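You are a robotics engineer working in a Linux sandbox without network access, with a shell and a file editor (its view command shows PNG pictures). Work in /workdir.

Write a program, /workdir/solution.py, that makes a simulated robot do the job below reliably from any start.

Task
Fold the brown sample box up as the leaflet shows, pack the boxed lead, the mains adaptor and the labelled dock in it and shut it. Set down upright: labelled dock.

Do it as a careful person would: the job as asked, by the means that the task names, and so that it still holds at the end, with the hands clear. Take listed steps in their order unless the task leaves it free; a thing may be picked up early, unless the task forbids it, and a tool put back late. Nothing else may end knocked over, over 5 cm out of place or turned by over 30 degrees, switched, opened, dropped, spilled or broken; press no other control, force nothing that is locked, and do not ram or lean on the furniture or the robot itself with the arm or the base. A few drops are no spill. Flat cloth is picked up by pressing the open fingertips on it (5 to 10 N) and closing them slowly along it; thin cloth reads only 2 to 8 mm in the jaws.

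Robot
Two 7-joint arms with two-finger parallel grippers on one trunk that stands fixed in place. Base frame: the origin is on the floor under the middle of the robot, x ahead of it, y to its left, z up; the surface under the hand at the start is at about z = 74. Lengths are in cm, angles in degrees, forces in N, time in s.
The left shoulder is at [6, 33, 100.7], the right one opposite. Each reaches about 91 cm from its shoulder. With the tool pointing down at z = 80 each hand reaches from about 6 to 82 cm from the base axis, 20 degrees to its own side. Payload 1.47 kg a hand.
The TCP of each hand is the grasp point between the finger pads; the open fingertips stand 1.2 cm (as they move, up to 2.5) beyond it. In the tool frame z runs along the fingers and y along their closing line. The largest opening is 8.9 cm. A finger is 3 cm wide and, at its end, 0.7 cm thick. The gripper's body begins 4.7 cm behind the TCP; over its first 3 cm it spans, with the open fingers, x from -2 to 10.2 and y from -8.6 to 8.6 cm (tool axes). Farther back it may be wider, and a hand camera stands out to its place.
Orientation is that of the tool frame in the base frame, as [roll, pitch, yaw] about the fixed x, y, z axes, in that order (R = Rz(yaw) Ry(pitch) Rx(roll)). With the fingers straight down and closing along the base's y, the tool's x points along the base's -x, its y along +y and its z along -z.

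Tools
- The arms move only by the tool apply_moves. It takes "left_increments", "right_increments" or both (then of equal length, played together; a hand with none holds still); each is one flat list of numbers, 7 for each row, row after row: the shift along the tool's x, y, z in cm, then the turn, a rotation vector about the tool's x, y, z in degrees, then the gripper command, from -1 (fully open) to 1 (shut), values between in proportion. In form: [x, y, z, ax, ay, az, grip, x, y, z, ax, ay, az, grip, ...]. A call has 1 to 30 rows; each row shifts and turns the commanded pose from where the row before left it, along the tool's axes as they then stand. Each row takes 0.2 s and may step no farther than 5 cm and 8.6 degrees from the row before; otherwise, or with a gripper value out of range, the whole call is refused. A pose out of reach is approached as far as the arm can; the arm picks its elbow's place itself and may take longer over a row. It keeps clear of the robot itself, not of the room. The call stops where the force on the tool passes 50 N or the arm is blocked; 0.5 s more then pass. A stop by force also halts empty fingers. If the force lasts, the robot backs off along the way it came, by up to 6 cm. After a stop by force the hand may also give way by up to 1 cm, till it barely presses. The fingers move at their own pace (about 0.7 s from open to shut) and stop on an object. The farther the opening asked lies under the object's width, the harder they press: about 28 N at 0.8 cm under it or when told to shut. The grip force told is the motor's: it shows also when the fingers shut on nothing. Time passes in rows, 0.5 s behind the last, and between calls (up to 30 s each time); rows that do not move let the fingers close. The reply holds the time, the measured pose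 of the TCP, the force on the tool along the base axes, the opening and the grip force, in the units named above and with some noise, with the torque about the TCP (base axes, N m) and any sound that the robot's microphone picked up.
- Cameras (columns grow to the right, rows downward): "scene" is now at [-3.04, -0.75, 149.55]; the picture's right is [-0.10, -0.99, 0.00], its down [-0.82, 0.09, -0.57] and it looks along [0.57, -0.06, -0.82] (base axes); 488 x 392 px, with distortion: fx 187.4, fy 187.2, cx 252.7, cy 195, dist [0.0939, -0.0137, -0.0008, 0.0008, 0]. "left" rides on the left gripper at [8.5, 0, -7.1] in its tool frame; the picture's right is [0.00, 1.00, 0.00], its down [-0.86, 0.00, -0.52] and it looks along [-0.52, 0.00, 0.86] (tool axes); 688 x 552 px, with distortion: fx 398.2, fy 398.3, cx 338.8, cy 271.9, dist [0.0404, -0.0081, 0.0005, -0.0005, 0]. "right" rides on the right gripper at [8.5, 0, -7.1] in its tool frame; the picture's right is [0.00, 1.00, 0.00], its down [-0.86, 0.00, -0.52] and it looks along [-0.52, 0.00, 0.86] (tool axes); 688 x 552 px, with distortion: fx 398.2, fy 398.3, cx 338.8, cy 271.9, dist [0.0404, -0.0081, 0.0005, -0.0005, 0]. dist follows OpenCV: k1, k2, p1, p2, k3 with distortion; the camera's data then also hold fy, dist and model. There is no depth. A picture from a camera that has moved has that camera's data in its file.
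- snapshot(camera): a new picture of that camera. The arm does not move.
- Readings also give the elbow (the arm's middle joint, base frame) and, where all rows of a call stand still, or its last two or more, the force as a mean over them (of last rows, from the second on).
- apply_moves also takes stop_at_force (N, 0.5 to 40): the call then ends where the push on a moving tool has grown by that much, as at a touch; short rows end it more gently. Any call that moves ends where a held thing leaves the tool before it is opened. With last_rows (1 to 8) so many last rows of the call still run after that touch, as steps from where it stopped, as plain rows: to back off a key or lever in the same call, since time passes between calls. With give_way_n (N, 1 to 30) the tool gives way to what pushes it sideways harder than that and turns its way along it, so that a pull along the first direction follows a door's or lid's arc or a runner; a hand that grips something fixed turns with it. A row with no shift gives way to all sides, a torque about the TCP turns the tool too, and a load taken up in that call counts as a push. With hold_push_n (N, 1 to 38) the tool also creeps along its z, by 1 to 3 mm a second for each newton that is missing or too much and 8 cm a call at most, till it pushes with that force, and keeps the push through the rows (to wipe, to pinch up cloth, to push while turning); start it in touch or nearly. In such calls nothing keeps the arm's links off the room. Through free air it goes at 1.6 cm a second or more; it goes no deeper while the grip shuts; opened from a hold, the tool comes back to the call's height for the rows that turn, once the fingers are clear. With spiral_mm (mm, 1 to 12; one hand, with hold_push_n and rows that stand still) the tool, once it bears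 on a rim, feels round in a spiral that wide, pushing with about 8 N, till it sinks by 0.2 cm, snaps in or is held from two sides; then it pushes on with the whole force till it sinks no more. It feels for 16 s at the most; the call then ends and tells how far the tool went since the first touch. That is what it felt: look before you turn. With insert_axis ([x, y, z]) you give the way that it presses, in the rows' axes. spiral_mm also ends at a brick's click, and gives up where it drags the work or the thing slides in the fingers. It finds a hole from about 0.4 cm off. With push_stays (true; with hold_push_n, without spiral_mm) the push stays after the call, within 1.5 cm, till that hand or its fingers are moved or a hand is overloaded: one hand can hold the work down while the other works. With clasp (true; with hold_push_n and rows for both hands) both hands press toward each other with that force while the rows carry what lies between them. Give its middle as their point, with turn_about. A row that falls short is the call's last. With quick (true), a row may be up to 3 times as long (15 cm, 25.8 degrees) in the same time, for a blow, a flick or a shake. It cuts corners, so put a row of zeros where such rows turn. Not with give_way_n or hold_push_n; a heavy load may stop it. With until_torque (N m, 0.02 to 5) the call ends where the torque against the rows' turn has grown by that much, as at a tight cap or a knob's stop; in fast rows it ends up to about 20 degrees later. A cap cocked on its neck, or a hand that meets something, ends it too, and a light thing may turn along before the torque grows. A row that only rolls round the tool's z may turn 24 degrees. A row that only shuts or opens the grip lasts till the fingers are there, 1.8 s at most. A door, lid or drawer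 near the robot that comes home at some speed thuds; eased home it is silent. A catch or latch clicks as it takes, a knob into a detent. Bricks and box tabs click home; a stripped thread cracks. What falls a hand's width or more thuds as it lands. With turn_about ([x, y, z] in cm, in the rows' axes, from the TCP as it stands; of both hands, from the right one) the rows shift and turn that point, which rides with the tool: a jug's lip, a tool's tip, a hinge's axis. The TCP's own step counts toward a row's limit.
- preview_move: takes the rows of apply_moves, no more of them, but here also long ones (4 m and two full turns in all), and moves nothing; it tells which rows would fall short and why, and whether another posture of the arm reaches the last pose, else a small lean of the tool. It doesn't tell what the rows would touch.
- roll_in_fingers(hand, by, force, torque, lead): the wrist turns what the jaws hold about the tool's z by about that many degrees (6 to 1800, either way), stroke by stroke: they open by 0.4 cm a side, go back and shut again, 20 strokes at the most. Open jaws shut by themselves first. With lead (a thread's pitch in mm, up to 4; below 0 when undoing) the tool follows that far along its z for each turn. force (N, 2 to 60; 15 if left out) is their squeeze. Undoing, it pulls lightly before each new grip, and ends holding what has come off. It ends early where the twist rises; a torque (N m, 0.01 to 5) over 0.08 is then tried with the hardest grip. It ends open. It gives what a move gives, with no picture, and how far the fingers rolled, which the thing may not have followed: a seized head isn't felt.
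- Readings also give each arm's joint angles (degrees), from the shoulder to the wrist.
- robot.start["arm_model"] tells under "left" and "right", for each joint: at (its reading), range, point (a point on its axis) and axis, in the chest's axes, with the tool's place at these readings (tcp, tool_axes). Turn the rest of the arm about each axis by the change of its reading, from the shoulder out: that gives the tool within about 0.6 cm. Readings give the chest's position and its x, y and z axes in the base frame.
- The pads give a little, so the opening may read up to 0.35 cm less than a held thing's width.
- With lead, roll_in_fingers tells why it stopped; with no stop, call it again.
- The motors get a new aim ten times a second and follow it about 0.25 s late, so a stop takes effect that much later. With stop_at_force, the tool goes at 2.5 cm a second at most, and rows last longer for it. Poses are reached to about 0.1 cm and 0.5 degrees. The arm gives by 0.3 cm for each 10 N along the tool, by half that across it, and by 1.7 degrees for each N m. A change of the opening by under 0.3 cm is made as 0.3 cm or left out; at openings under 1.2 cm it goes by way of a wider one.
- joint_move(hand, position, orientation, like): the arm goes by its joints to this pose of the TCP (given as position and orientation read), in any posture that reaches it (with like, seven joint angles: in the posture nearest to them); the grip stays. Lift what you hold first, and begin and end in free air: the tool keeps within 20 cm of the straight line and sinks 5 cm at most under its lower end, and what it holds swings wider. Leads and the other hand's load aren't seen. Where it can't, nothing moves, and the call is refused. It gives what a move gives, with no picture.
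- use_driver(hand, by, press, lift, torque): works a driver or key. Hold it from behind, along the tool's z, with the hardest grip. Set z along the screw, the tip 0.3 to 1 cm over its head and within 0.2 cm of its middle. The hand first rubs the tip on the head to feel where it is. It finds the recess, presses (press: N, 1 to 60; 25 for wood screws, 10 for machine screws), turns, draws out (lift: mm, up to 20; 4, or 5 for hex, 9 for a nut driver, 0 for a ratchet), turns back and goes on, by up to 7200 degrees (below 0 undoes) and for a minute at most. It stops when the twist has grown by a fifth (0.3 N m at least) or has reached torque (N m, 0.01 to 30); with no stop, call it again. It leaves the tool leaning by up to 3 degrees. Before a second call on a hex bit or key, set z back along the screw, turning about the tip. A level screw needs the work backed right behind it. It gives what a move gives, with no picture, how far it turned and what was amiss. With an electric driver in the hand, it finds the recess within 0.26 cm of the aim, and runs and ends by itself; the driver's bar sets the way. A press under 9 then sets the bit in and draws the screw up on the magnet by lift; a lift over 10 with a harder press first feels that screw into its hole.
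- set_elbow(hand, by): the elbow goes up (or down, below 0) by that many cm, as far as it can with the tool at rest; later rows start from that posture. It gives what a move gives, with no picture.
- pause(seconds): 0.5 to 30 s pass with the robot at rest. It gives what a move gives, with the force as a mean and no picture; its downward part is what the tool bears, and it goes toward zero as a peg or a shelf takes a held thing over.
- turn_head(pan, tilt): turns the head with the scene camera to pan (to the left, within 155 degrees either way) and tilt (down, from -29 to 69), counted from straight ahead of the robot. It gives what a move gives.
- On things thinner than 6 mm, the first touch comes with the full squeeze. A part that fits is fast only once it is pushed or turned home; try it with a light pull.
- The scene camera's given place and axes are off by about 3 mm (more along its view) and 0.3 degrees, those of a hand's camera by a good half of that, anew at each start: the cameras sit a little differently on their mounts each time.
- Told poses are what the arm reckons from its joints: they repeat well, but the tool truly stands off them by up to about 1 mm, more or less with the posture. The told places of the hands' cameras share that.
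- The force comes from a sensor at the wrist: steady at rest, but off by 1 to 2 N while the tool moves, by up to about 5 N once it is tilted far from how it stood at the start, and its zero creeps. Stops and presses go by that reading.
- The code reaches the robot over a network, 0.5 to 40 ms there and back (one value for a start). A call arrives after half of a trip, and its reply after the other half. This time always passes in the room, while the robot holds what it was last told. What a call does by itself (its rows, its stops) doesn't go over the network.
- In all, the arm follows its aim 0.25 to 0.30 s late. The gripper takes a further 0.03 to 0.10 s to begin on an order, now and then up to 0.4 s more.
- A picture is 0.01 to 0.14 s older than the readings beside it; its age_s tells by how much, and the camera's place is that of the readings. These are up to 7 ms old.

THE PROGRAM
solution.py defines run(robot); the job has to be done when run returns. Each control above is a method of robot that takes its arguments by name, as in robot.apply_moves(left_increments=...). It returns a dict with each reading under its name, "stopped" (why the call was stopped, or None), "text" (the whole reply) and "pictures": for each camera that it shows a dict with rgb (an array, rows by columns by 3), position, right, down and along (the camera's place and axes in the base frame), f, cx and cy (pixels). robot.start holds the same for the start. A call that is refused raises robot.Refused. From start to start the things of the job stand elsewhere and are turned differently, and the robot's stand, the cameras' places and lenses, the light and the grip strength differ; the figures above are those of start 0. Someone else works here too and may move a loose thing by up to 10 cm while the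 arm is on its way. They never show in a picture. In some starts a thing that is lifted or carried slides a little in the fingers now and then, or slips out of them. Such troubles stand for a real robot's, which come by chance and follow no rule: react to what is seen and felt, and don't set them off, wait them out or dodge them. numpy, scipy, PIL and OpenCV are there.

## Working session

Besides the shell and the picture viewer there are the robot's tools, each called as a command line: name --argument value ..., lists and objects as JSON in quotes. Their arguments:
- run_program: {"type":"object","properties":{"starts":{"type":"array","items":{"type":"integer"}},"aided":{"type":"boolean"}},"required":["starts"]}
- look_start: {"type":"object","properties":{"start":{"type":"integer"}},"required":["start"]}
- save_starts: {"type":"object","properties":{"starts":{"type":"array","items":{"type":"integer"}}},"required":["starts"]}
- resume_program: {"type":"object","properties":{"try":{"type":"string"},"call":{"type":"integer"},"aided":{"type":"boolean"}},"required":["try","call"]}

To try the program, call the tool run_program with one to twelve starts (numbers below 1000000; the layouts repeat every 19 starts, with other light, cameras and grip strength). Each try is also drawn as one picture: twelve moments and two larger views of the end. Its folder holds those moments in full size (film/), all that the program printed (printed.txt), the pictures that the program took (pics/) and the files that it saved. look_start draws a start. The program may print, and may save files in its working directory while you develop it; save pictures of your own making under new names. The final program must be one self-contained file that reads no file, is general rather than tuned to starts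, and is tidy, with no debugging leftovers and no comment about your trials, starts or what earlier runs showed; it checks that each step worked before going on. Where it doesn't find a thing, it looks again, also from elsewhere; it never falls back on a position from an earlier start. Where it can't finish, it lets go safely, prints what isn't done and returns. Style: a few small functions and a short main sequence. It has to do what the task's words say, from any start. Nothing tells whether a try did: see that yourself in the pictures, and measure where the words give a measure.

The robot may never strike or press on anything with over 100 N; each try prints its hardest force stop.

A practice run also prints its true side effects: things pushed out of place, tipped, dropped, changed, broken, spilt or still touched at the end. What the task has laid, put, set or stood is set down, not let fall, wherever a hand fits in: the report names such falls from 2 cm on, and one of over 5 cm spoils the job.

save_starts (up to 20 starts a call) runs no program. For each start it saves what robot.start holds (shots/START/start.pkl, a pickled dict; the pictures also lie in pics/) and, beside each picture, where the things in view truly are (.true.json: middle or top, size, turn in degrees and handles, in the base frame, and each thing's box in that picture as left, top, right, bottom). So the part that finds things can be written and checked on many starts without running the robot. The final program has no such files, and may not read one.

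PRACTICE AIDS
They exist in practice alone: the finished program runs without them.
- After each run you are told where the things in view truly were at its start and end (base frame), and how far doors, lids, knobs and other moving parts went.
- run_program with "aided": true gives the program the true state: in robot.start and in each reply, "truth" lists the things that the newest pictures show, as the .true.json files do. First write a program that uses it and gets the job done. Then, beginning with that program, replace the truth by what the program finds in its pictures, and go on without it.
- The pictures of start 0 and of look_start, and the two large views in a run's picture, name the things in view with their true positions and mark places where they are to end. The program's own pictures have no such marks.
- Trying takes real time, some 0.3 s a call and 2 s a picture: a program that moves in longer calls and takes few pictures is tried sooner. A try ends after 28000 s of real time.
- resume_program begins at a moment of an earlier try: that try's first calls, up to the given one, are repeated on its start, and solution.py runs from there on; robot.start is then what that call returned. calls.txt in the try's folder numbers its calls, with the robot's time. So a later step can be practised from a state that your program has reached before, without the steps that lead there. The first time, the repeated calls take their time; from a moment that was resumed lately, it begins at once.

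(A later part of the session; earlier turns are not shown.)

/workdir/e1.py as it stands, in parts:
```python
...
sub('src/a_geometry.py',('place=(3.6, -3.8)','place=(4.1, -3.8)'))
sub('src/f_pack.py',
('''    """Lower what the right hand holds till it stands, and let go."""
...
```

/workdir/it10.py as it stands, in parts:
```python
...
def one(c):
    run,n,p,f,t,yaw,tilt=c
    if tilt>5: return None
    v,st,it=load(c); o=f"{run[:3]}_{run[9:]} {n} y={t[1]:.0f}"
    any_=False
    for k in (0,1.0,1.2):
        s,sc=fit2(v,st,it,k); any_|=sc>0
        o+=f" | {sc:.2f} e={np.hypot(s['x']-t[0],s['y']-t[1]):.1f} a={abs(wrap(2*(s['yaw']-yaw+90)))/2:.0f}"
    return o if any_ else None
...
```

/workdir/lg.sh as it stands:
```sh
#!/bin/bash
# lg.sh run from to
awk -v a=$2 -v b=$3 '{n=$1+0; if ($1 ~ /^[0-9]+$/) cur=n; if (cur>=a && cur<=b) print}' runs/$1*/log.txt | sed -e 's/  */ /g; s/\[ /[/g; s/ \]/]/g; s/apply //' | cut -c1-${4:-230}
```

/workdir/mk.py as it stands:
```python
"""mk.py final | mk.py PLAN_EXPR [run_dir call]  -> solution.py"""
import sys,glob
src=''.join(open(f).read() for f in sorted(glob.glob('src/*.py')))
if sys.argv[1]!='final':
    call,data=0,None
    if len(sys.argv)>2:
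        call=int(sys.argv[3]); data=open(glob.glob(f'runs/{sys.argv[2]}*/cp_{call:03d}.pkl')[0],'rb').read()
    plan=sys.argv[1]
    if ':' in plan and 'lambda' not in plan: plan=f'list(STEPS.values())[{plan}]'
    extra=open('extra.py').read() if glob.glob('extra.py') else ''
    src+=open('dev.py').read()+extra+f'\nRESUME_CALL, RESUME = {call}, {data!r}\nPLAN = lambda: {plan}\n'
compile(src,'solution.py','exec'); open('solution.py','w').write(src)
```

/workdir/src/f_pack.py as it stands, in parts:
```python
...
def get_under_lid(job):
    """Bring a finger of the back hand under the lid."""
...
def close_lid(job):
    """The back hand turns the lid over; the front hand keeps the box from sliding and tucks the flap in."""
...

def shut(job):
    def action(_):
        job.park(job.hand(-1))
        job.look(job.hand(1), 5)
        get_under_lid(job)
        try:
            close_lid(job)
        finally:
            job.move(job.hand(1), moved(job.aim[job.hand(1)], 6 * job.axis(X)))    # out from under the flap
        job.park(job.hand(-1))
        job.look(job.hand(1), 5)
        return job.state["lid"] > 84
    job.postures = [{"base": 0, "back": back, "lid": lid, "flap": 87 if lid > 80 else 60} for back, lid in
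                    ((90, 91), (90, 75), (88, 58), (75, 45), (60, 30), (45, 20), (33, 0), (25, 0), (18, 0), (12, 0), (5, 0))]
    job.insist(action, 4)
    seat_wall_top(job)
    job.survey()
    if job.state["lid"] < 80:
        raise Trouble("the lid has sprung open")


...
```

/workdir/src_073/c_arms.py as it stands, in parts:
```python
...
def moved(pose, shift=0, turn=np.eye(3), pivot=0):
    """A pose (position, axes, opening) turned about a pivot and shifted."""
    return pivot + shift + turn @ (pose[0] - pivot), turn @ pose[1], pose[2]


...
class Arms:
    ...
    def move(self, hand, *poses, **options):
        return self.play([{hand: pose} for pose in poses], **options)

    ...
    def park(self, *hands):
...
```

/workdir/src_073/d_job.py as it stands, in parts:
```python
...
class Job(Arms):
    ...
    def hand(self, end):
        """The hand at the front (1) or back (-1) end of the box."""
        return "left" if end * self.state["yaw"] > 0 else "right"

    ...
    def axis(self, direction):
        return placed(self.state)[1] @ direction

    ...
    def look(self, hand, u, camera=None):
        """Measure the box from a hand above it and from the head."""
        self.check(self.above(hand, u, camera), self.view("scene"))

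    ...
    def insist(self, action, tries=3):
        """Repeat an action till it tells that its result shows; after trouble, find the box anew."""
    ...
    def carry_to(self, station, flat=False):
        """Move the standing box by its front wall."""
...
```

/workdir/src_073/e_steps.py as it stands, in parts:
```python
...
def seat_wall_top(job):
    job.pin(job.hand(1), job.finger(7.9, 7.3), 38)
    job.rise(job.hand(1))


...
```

```bash
cd /workdir && python3 - <<'EOF'
s=open('src/f_pack.py').read()
a=s.index('def shut(job)'); b=s.index('STEPS = ')
s=s[:a]+'''def is_shut(job):
    job.park(job.hand(-1))
    job.look(job.hand(1), 5)
    return job.state["lid"] > 84


def shut(job):
    def action(_):
        if job.state["back"] < 45:
            job.carry_to("pack")
        if not is_shut(job):
            get_under_lid(job)
            try:
                close_lid(job)
            finally:
                job.move(job.hand(1), moved(job.aim[job.hand(1)], 6 * job.axis(X)))    # out from under the flap
            if not is_shut(job):
                return False
        seat_wall_top(job)
        return is_shut(job)
    job.postures = [{"base": 0, "back": back, "lid": lid, "flap": 87 if lid > 80 else 60} for back, lid in
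                    ((90, 91), (90, 75), (88, 58), (75, 45), (60, 30), (45, 20), (33, 0), (25, 0), (18, 0), (12, 0), (5, 0))]
    job.insist(action, 4)
    job.park("left", "right")


'''+s[b:]
open('src/f_pack.py','w').write(s)
EOF
cp extra_drop.py.txt extra.py; python3 mk.py '[trial("labelled dock", (-3, -22, 30)), shut]' 064_start98 427; rm extra.py
```

```text
(no output)
```

resume_program --try "runs/064_start98" --call 427 --aided true

```text
start 98: the program ran to its end; ended at 1238 s after 140 calls; force stops 0; side effects: none; picture: runs/076_start98/film.png
truly, at the start (base frame, cm): brown sample box middle [47.6, 16.8, 74.1], turned -151.0 degrees; boxed lead middle [41.6, -42.3, 75.4], turned 121.0 degrees; brown sample box inside top [47.7, 16.6, 74.3], turned -151.0 degrees; mains adaptor middle [48.8, -38.3, 75.7], turned 116.0 degrees; labelled dock middle [56.3, -34.3, 76.8], turned 123.0 degrees; brown sample box back wall middle [53.3, 6.4, 74.1], turned to -0.0 degrees (shut 90.0, open 0.0); brown sample box right back ear middle [40.5, 0.0, 74.1], turned to 0.0 degrees (shut 90.0, open 0.0); brown sample box right side middle [35.0, 9.9, 74.1], turned to 0.0 degrees (shut 90.0, open 0.0); brown sample box lid middle [58.8, -3.4, 74.1], turned to 0.0 degrees (shut 90.0, open 0.0); brown sample box right lid wing middle [47.5, -10.1, 74.1], turned to 0.0 degrees (shut 90.0, open 0.0); brown sample box front wall middle [41.8, 27.1, 74.1], turned to -0.0 degrees (shut 90.0, open 0.0); brown sample box right front ear middle [29.6, 19.7, 74.1], turned to -0.0 degrees (shut 90.0, open 0.0); brown sample box left back ear middle [65.5, 13.9, 74.1], turned to 0.0 degrees (shut 90.0, open 0.0); brown sample box left side middle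 [60.1, 23.7, 74.1], turned to 0.0 degrees (shut 90.0, open 0.0); brown sample box wall top middle [40.2, 30.2, 74.1], turned to -0.0 degrees (shut 90.0, open 0.0); brown sample box left lid wing middle [70.5, 2.6, 74.1], turned to 0.0 degrees (shut 90.0, open 0.0)
truly, at the end (base frame, cm): yellow tray middle [48.8, -38.3, 74.6], turned 119.0 degrees; brown sample box wall top middle [43.2, 29.5, 80.4], turned to 94.2 degrees (shut 90.0, open 0.0); brown sample box front wall middle [43.2, 29.9, 77.3], turned to 89.6 degrees (shut 90.0, open 0.0); brown sample box inner wall middle [43.2, 29.2, 77.3], turned to 86.2 degrees (shut 90.0, open 0.0); brown sample box lid flap middle [43.2, 28.8, 77.1], turned to 84.5 degrees (shut 90.0, open 0.0); polishing cloth middle [84.4, -47.8, 76.2], its own corners [[84.2, -45.5, 74.3], [74.8, -48.6, 74.1], [86.6, -44.5, 79.1], [95.9, -49.1, 74.1]], 19% lying open; brown sample box lid middle [43.1, 20.5, 80.1], turned to 94.2 degrees (shut 90.0, open 0.0); brown sample box right side middle [31.9, 21.3, 77.3], turned to 89.7 degrees (shut 90.0, open 0.0)
truly, parts that move: brown sample box back wall turns from 90 (shut) to 0 (open) degrees: -0 at the start, -0 to 90.5 on the way, 88.1 at the end; brown sample box right back ear turns from 90 (shut) to 0 (open) degrees: 0 at the start, 0 to 93.1 on the way, 89.5 at the end; brown sample box right side turns from 90 (shut) to 0 (open) degrees: 0 at the start, 0 to 89.7 on the way, 89.7 at the end; brown sample box lid turns from 90 (shut) to 0 (open) degrees: 0 at the start, -2 to 94.2 on the way, 94.2 at the end; brown sample box right lid wing turns from 90 (shut) to 0 (open) degrees: 0 at the start, 0 to 89.6 on the way, 89.5 at the end; brown sample box front wall turns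 from 90 (shut) to 0 (open) degrees: -0 at the start, -0 to 90.2 on the way, 89.6 at the end; brown sample box right front ear turns from 90 (shut) to 0 (open) degrees: -0 at the start, -0 to 89.6 on the way, 89.6 at the end; brown sample box left back ear turns from 90 (shut) to 0 (open) degrees: 0 at the start, 0 to 93.2 on the way, 89.5 at the end
Not yet: TEST DROP -3 -22
Not yet: stopped in row 9 (right hand): the held thing left the tool; the commanded pose is now the measured one
Not yet: it does not stay as it should
DONE
t=1238 calls=567 (43.1,21.3,89.3) err(-0.0,0.1,0.3) tilt 0/0 fr=89/90 to=89/94 in=90/86 ba=88/88 li=91/94 fl=87/84 s+=91/90 w+=89/90 e++=86/90 e-+=86/90 s-=89/90 w-=93/92 e+-=85/90 e--=87/90
```

```bash
cd /workdir && ./lg.sh 076 438 567 170 | grep -v "snaps\|rise<\|swing<park\|turn_" | grep "{\|##\|ITEM\|STOP\|travel<close" | cut -c1-190
```

```text
438 988s carry<pack_item<step r[36.1 -4.2 93.8] F[-0.2 -0.7 0.] w4.4/27 {dock[36.2 -4.2 93.6 -150. 0.]} 
439 990s grip<carry<pack_item r[36.2 -4.3 93.9] F[-0.1 -0.6 0.2] w7.0/0 {ba=1 dock[36.6 -4.5 76.8 -140. 1.]} 
## Not yet: TEST DROP -3 -22
 ITEM labelled dock score 0.00 (56.2,-34.3,32) ([36.6, -4.6, 76.8], -140.0, 1)
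 ITEM labelled dock score 0.00 (56.2,-34.3,32) ([36.6, -4.6, 76.8], -140.0, 1)
 ITEM labelled dock score 0.79 (35.9,-5.1,-55) ([36.6, -4.6, 76.8], -140.0, 1)
 ITEM labelled dock score 0.76 (35.7,-4.4,-25) ([36.6, -4.6, 76.8], -140.0, 1)
470 1043s pick<pack_item<step r[35.7 -4.4 77.] F[-0.2 -0.2 0.3] w6.4/0 {ba=0} 
471 1045s grip<pick<pack_item r[35.7 -4.4 77.] F[-0.5 -0.3 0.5] w4.4/27 {li=-0 dock[36.8 -4.9 76.7 -115. 0.]} 
472 1047s carry<carry<pack_item r[36.2 -0.9 85.5] F[-0.5 -0.4 0.4] w3.1/0 {dock[36.7 -3. 76.7 -105. 0.]} STOP stopped in row 9 (right hand): the held thing left the tool;
## Not yet: stopped in row 9 (right hand): the held thing left the tool; the commanded pose is now the measured one
 ITEM labelled dock score 0.00 (35.7,-4.4,-25) ([36.7, -3.0, 76.7], -105.0, 0)
 ITEM labelled dock score 0.00 (35.7,-4.4,-25) ([36.7, -3.0, 76.7], -105.0, 0)
 ITEM labelled dock score 0.00 (35.7,-4.4,-25) ([36.7, -3.0, 76.7], -105.0, 0)
 ITEM labelled dock score 0.00 (35.7,-4.4,-25) ([36.7, -3.0, 76.7], -105.0, 0)
 ITEM labelled dock score 0.75 (35.6,-3.2,3) ([36.7, -3.0, 76.7], -105.0, 0)
 ITEM labelled dock score 0.73 (35.7,-3.1,172) ([36.7, -3.0, 76.7], -105.0, 0)
494 1083s grip<pick<pack_item r[35.7 -3. 77.] F[-0.2 -0.5 0.7] w4.4/27 {dock[36.8 -3.1 76.7 -97. 0.]} 
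495 1088s carry<carry<pack_item r[38.5 17.9 85.8] F[-0.3 -0.7 -0.3] w4.4/27 {dock[38.6 18.9 85.5 -1. 0.]} 
497 1092s set_down<carry<carry r[38.5 17.9 79.4] F[-0.2 -0.4 -0.2] w4.4/28 {dock[38.6 18.9 79.2 -1. 2.]} STOP stopped in row 16 (right hand): the force on the tool change
498 1094s grip<set_down<carry r[38.5 17.9 79.4] F[-0.2 -0.5 0.2] w5.8/0 {dock[38.6 18.6 76.7 -3. 0.]} 
## Not yet: it does not stay as it should
 ITEM labelled dock score 0.00 (35.7,-3.1,172) ([38.6, 18.6, 76.7], -3.0, 0)
 ITEM labelled dock score 0.00 (35.7,-3.1,172) ([38.6, 18.6, 76.7], -3.0, 0)
 ITEM labelled dock score 0.89 (38.5,18.8,91) ([38.6, 18.6, 76.7], -3.0, 0)
 ITEM labelled dock score 0.89 (38.5,18.8,87) ([38.6, 18.6, 76.7], -3.0, 0)
514 1121s carry<carry<pack_item r[38.5 17.8 85.8] F[-0.2 -0.4 -0.2] w4.4/27 {dock[38.5 17.6 85.5 -1. 0.]} 
516 1125s set_down<carry<carry r[38.5 17.9 78.3] F[-0.2 -0.5 0.1] w4.4/27 {dock[38.5 17.6 78. -1. 0.]} 
517 1128s set_down<carry<carry r[38.5 17.9 77.1] F[-0.2 -0.5 0.2] w4.4/27 {dock[38.5 17.7 76.7 -1. 0.]} STOP stopped in row 13 (right hand): the force on the tool changed
 ITEM labelled dock score 0.83 (38.4,18.1,91) ([38.5, 17.7, 76.7], -1.0, 0)
 END OF TRIAL labelled dock ((-3, -22, 30),) {'name': 'labelled dock', 'centre': [38.5, 17.7, 76.7], 'size': [4.4, 6.6, 4.8], 'yaw': -1.0, 'tilt': 0, 'foot_top_z': [74.3,
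532 1151s lift_lid<get_under_lid<shut l[32.1 3. 83.6] F[-0.4 0.3 0.3] w0.3/24 {ba=21} 
539 1170s travel<close_lid<shut l[43.1 36.4 80.1] F[-0.2 0.9 1.4] w7.0/0 q[-27 8 9 140 37 49 42] e[14.3 36.4 129.1] 
541 1178s close_lid<shut r[43. 9.1 88.] F[0.3 -0.1 2.4] w0.0/22 {ba=81 li=8 e-+=89 e--=89} 
542 1179s close_lid<shut r[43. 9.8 87.4] F[0. -0.1 2.8] w0.0/22 {ba=85} 
543 1186s close_lid<shut r[43. 18.8 87.7] F[0.2 -0.5 2.7] w0.0/22 {ba=90 li=56 e-+=90 e--=90 lead[46.9 21.6 75.3 -90. 0.]} 
544 1186s close_lid<shut r[43.1 19.1 87.7] F[0.7 -0.1 3.1] w0.0/22 {li=56} 
545 1189s close_lid<shut l[43.1 33.1 89.2] F[-0.4 0.8 1.3] w7.0/0 {to=89} 
546 1196s close_lid<shut l[43.1 30.6 83.2] F[-0.3 4. 0.3] w7.0/0 r[43.1 20.3 85.6] F[0. -1.4 5.4] w0.0/22 {li=72 fl=104} 
547 1198s close_lid<shut l[43.1 30.8 82.5] F[-0.3 6.2 -2.3] w7.0/0 r[43.1 20.9 84.2] F[-1.7 -4.4 9.1] w0.0/22 {li=80} 
548 1200s close_lid<shut l[43.2 32.4 80.1] F[-0.6 0.6 1.4] w7.0/0 {ba=88 li=86 fl=92} 
549 1204s close_lid<shut r[43.1 23.7 82.2] F[-0.5 -0.6 4.8] w0.0/22 {ba=89 li=93 fl=87 e-+=91 e--=92} 
550 1208s close_lid<shut r[43.1 23.8 82.2] F[-1.6 -1.9 11.3] w0.0/22 {ba=90 li=92 fl=88 e-+=93 e--=93} 
561 1229s press<pin<seat_wall_top l[43.2 29.1 82.9] F[-13.2 0.8 32.4] w0.0/21 {to=94 in=86 fl=84} 
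## DONE
## t=1238 calls=567 (43.1,21.3,89.3) err(-0.0,0.1,0.3) tilt 0/0 fr=89/90 to=89/94 in=90/86 ba=88/88 li=91/94 fl=87/84 s+=91/90 w+=89/90 e++=86/90 e-+=86/90 s-=89/90 w-=93
```

```bash
cd /workdir && sed -i 's/for k in (0,1.0,1.2)/for k in (0,1.0,1.1,1.2)/' it10.py && python3 it10.py 076 075 074 073 072 071 | awk '{split($3,a,"="); if (a[2]>-12) print}' | cut -c1-130
```

```text
076_98 466 y=-5 | 0.52 e=2.1 a=27 | 0.82 e=0.8 a=4 | 0.81 e=1.0 a=5 | 0.79 e=0.9 a=5
076_98 468 y=-5 | 0.72 e=0.9 a=1 | 0.74 e=1.1 a=16 | 0.75 e=0.8 a=22 | 0.75 e=1.0 a=25
076_98 489 y=-3 | 0.63 e=1.0 a=1 | 0.80 e=0.8 a=0 | 0.78 e=0.8 a=0 | 0.74 e=1.2 a=21
076_98 491 y=-3 | 0.72 e=1.1 a=5 | 0.81 e=0.9 a=1 | 0.78 e=0.9 a=6 | 0.73 e=0.9 a=1
076_98 508 y=19 | 0.72 e=0.7 a=14 | 0.89 e=0.4 a=1 | 0.89 e=0.3 a=3 | 0.89 e=0.3 a=1
076_98 510 y=19 | 0.87 e=0.3 a=2 | 0.89 e=0.4 a=1 | 0.89 e=0.4 a=1 | 0.89 e=0.3 a=1
076_98 520 y=18 | 0.70 e=1.3 a=5 | 0.80 e=0.4 a=3 | 0.83 e=0.4 a=3 | 0.83 e=0.3 a=1
075_110 448 y=18 | 0.82 e=0.4 a=1 | 0.82 e=0.4 a=1 | 0.83 e=0.4 a=1 | 0.85 e=0.4 a=3
075_111 449 y=18 | 0.70 e=0.6 a=3 | 0.68 e=1.1 a=7 | 0.71 e=1.0 a=3 | 0.73 e=0.6 a=1
075_112 425 y=18 | 0.71 e=1.3 a=0 | 0.74 e=0.2 a=0 | 0.82 e=0.1 a=0 | 0.85 e=0.0 a=0
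075_113 492 y=18 | 0.69 e=1.3 a=0 | 0.71 e=0.9 a=0 | 0.76 e=0.2 a=0 | 0.83 e=0.2 a=0
075_114 450 y=18 | 0.80 e=0.8 a=0 | 0.86 e=0.1 a=0 | 0.86 e=0.1 a=0 | 0.86 e=0.2 a=0
075_115 451 y=18 | 0.72 e=0.8 a=1 | 0.71 e=0.6 a=3 | 0.80 e=0.5 a=3 | 0.85 e=0.4 a=1
075_116 442 y=18 | 0.72 e=1.1 a=3 | 0.72 e=1.1 a=5 | 0.81 e=0.3 a=3 | 0.85 e=0.2 a=1
075_118 453 y=18 | 0.73 e=1.2 a=0 | 0.73 e=1.2 a=0 | 0.75 e=0.4 a=0 | 0.82 e=0.3 a=0
075_119 491 y=18 | 0.74 e=0.0 a=0 | 0.72 e=1.1 a=5 | 0.75 e=0.5 a=0 | 0.84 e=0.5 a=0
075_122 503 y=17 | 0.71 e=1.1 a=4 | 0.71 e=1.1 a=4 | 0.72 e=1.1 a=4 | 0.74 e=0.3 a=4
074_98 466 y=2 | 0.74 e=1.6 a=1 | 0.91 e=0.2 a=0 | 0.93 e=0.2 a=0 | 0.94 e=0.2 a=0
074_98 468 y=2 | 0.78 e=1.1 a=2 | 0.85 e=0.6 a=2 | 0.92 e=0.2 a=2 | 0.95 e=0.3 a=0
074_98 478 y=18 | 0.83 e=0.6 a=3 | 0.84 e=0.3 a=1 | 0.83 e=0.3 a=1 | 0.83 e=0.3 a=1
073_98 466 y=2 | 0.73 e=1.5 a=4 | 0.92 e=0.2 a=0 | 0.93 e=0.2 a=0 | 0.94 e=0.2 a=0
073_98 468 y=2 | 0.79 e=1.2 a=2 | 0.83 e=0.7 a=2 | 0.85 e=0.6 a=0 | 0.90 e=0.4 a=0
072_98 562 y=4 | 0.74 e=1.5 a=1 | 0.93 e=0.3 a=0 | 0.94 e=0.2 a=2 | 0.95 e=0.1 a=0
072_98 564 y=4 | 0.79 e=1.0 a=3 | 0.82 e=0.9 a=0 | 0.83 e=0.6 a=0 | 0.86 e=0.6 a=0
072_98 574 y=19 | 0.85 e=0.2 a=4 | 0.87 e=0.2 a=2 | 0.88 e=0.2 a=0 | 0.87 e=0.3 a=0
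071_98 600 y=17 | 0.68 e=1.4 a=6 | 0.81 e=0.3 a=2 | 0.82 e=0.3 a=2 | 0.83 e=0.2 a=2
071_98 609 y=17 | 0.71 e=0.6 a=15 | 0.94 e=0.3 a=0 | 0.93 e=0.1 a=2 | 0.92 e=0.1 a=2
071_98 611 y=17 | 0.68 e=1.1 a=2 | 0.80 e=0.2 a=0 | 0.82 e=0.2 a=0 | 0.83 e=0.2 a=0
071_98 613 y=17 | 0.73 e=0.8 a=6 | 0.74 e=0.8 a=6 | 0.76 e=0.9 a=6 | 0.81 e=0.3 a=2
071_98 658 y=1 | 0.59 e=2.2 a=3 | 0.78 e=0.4 a=1 | 0.80 e=0.3 a=1 | 0.81 e=0.3 a=1
071_98 660 y=1 | 0.73 e=1.1 a=1 | 0.74 e=1.0 a=1 | 0.74 e=1.1 a=1 | 0.75 e=1.0 a=1
071_98 670 y=19 | 0.90 e=0.2 a=1 | 0.91 e=0.2 a=1 | 0.91 e=0.2 a=1 | 0.92 e=0.3 a=1
071_98 679 y=19 | 0.73 e=0.7 a=14 | 0.90 e=0.3 a=1 | 0.90 e=0.2 a=1 | 0.91 e=0.2 a=1
071_98 681 y=19 | 0.81 e=0.2 a=1 | 0.86 e=0.1 a=1 | 0.87 e=0.0 a=1 | 0.88 e=0.0 a=1
071_98 783 y=18 | 0.79 e=1.0 a=3 | 0.89 e=0.2 a=1 | 0.86 e=0.1 a=1 | 0.86 e=0.1 a=1
```

```bash
cd /workdir && ls extra.py 2>/dev/null; python3 mk.py final && python3 -m pyflakes solution.py 2>/dev/null; wc solution.py; grep -n -i "truth\|debug\|start [0-9]\|open(\|trial\|run 0" solution.py; cp solution.py final_077.py; cp -r src src_077
```

```text
 1207  7098 57507 solution.py
```

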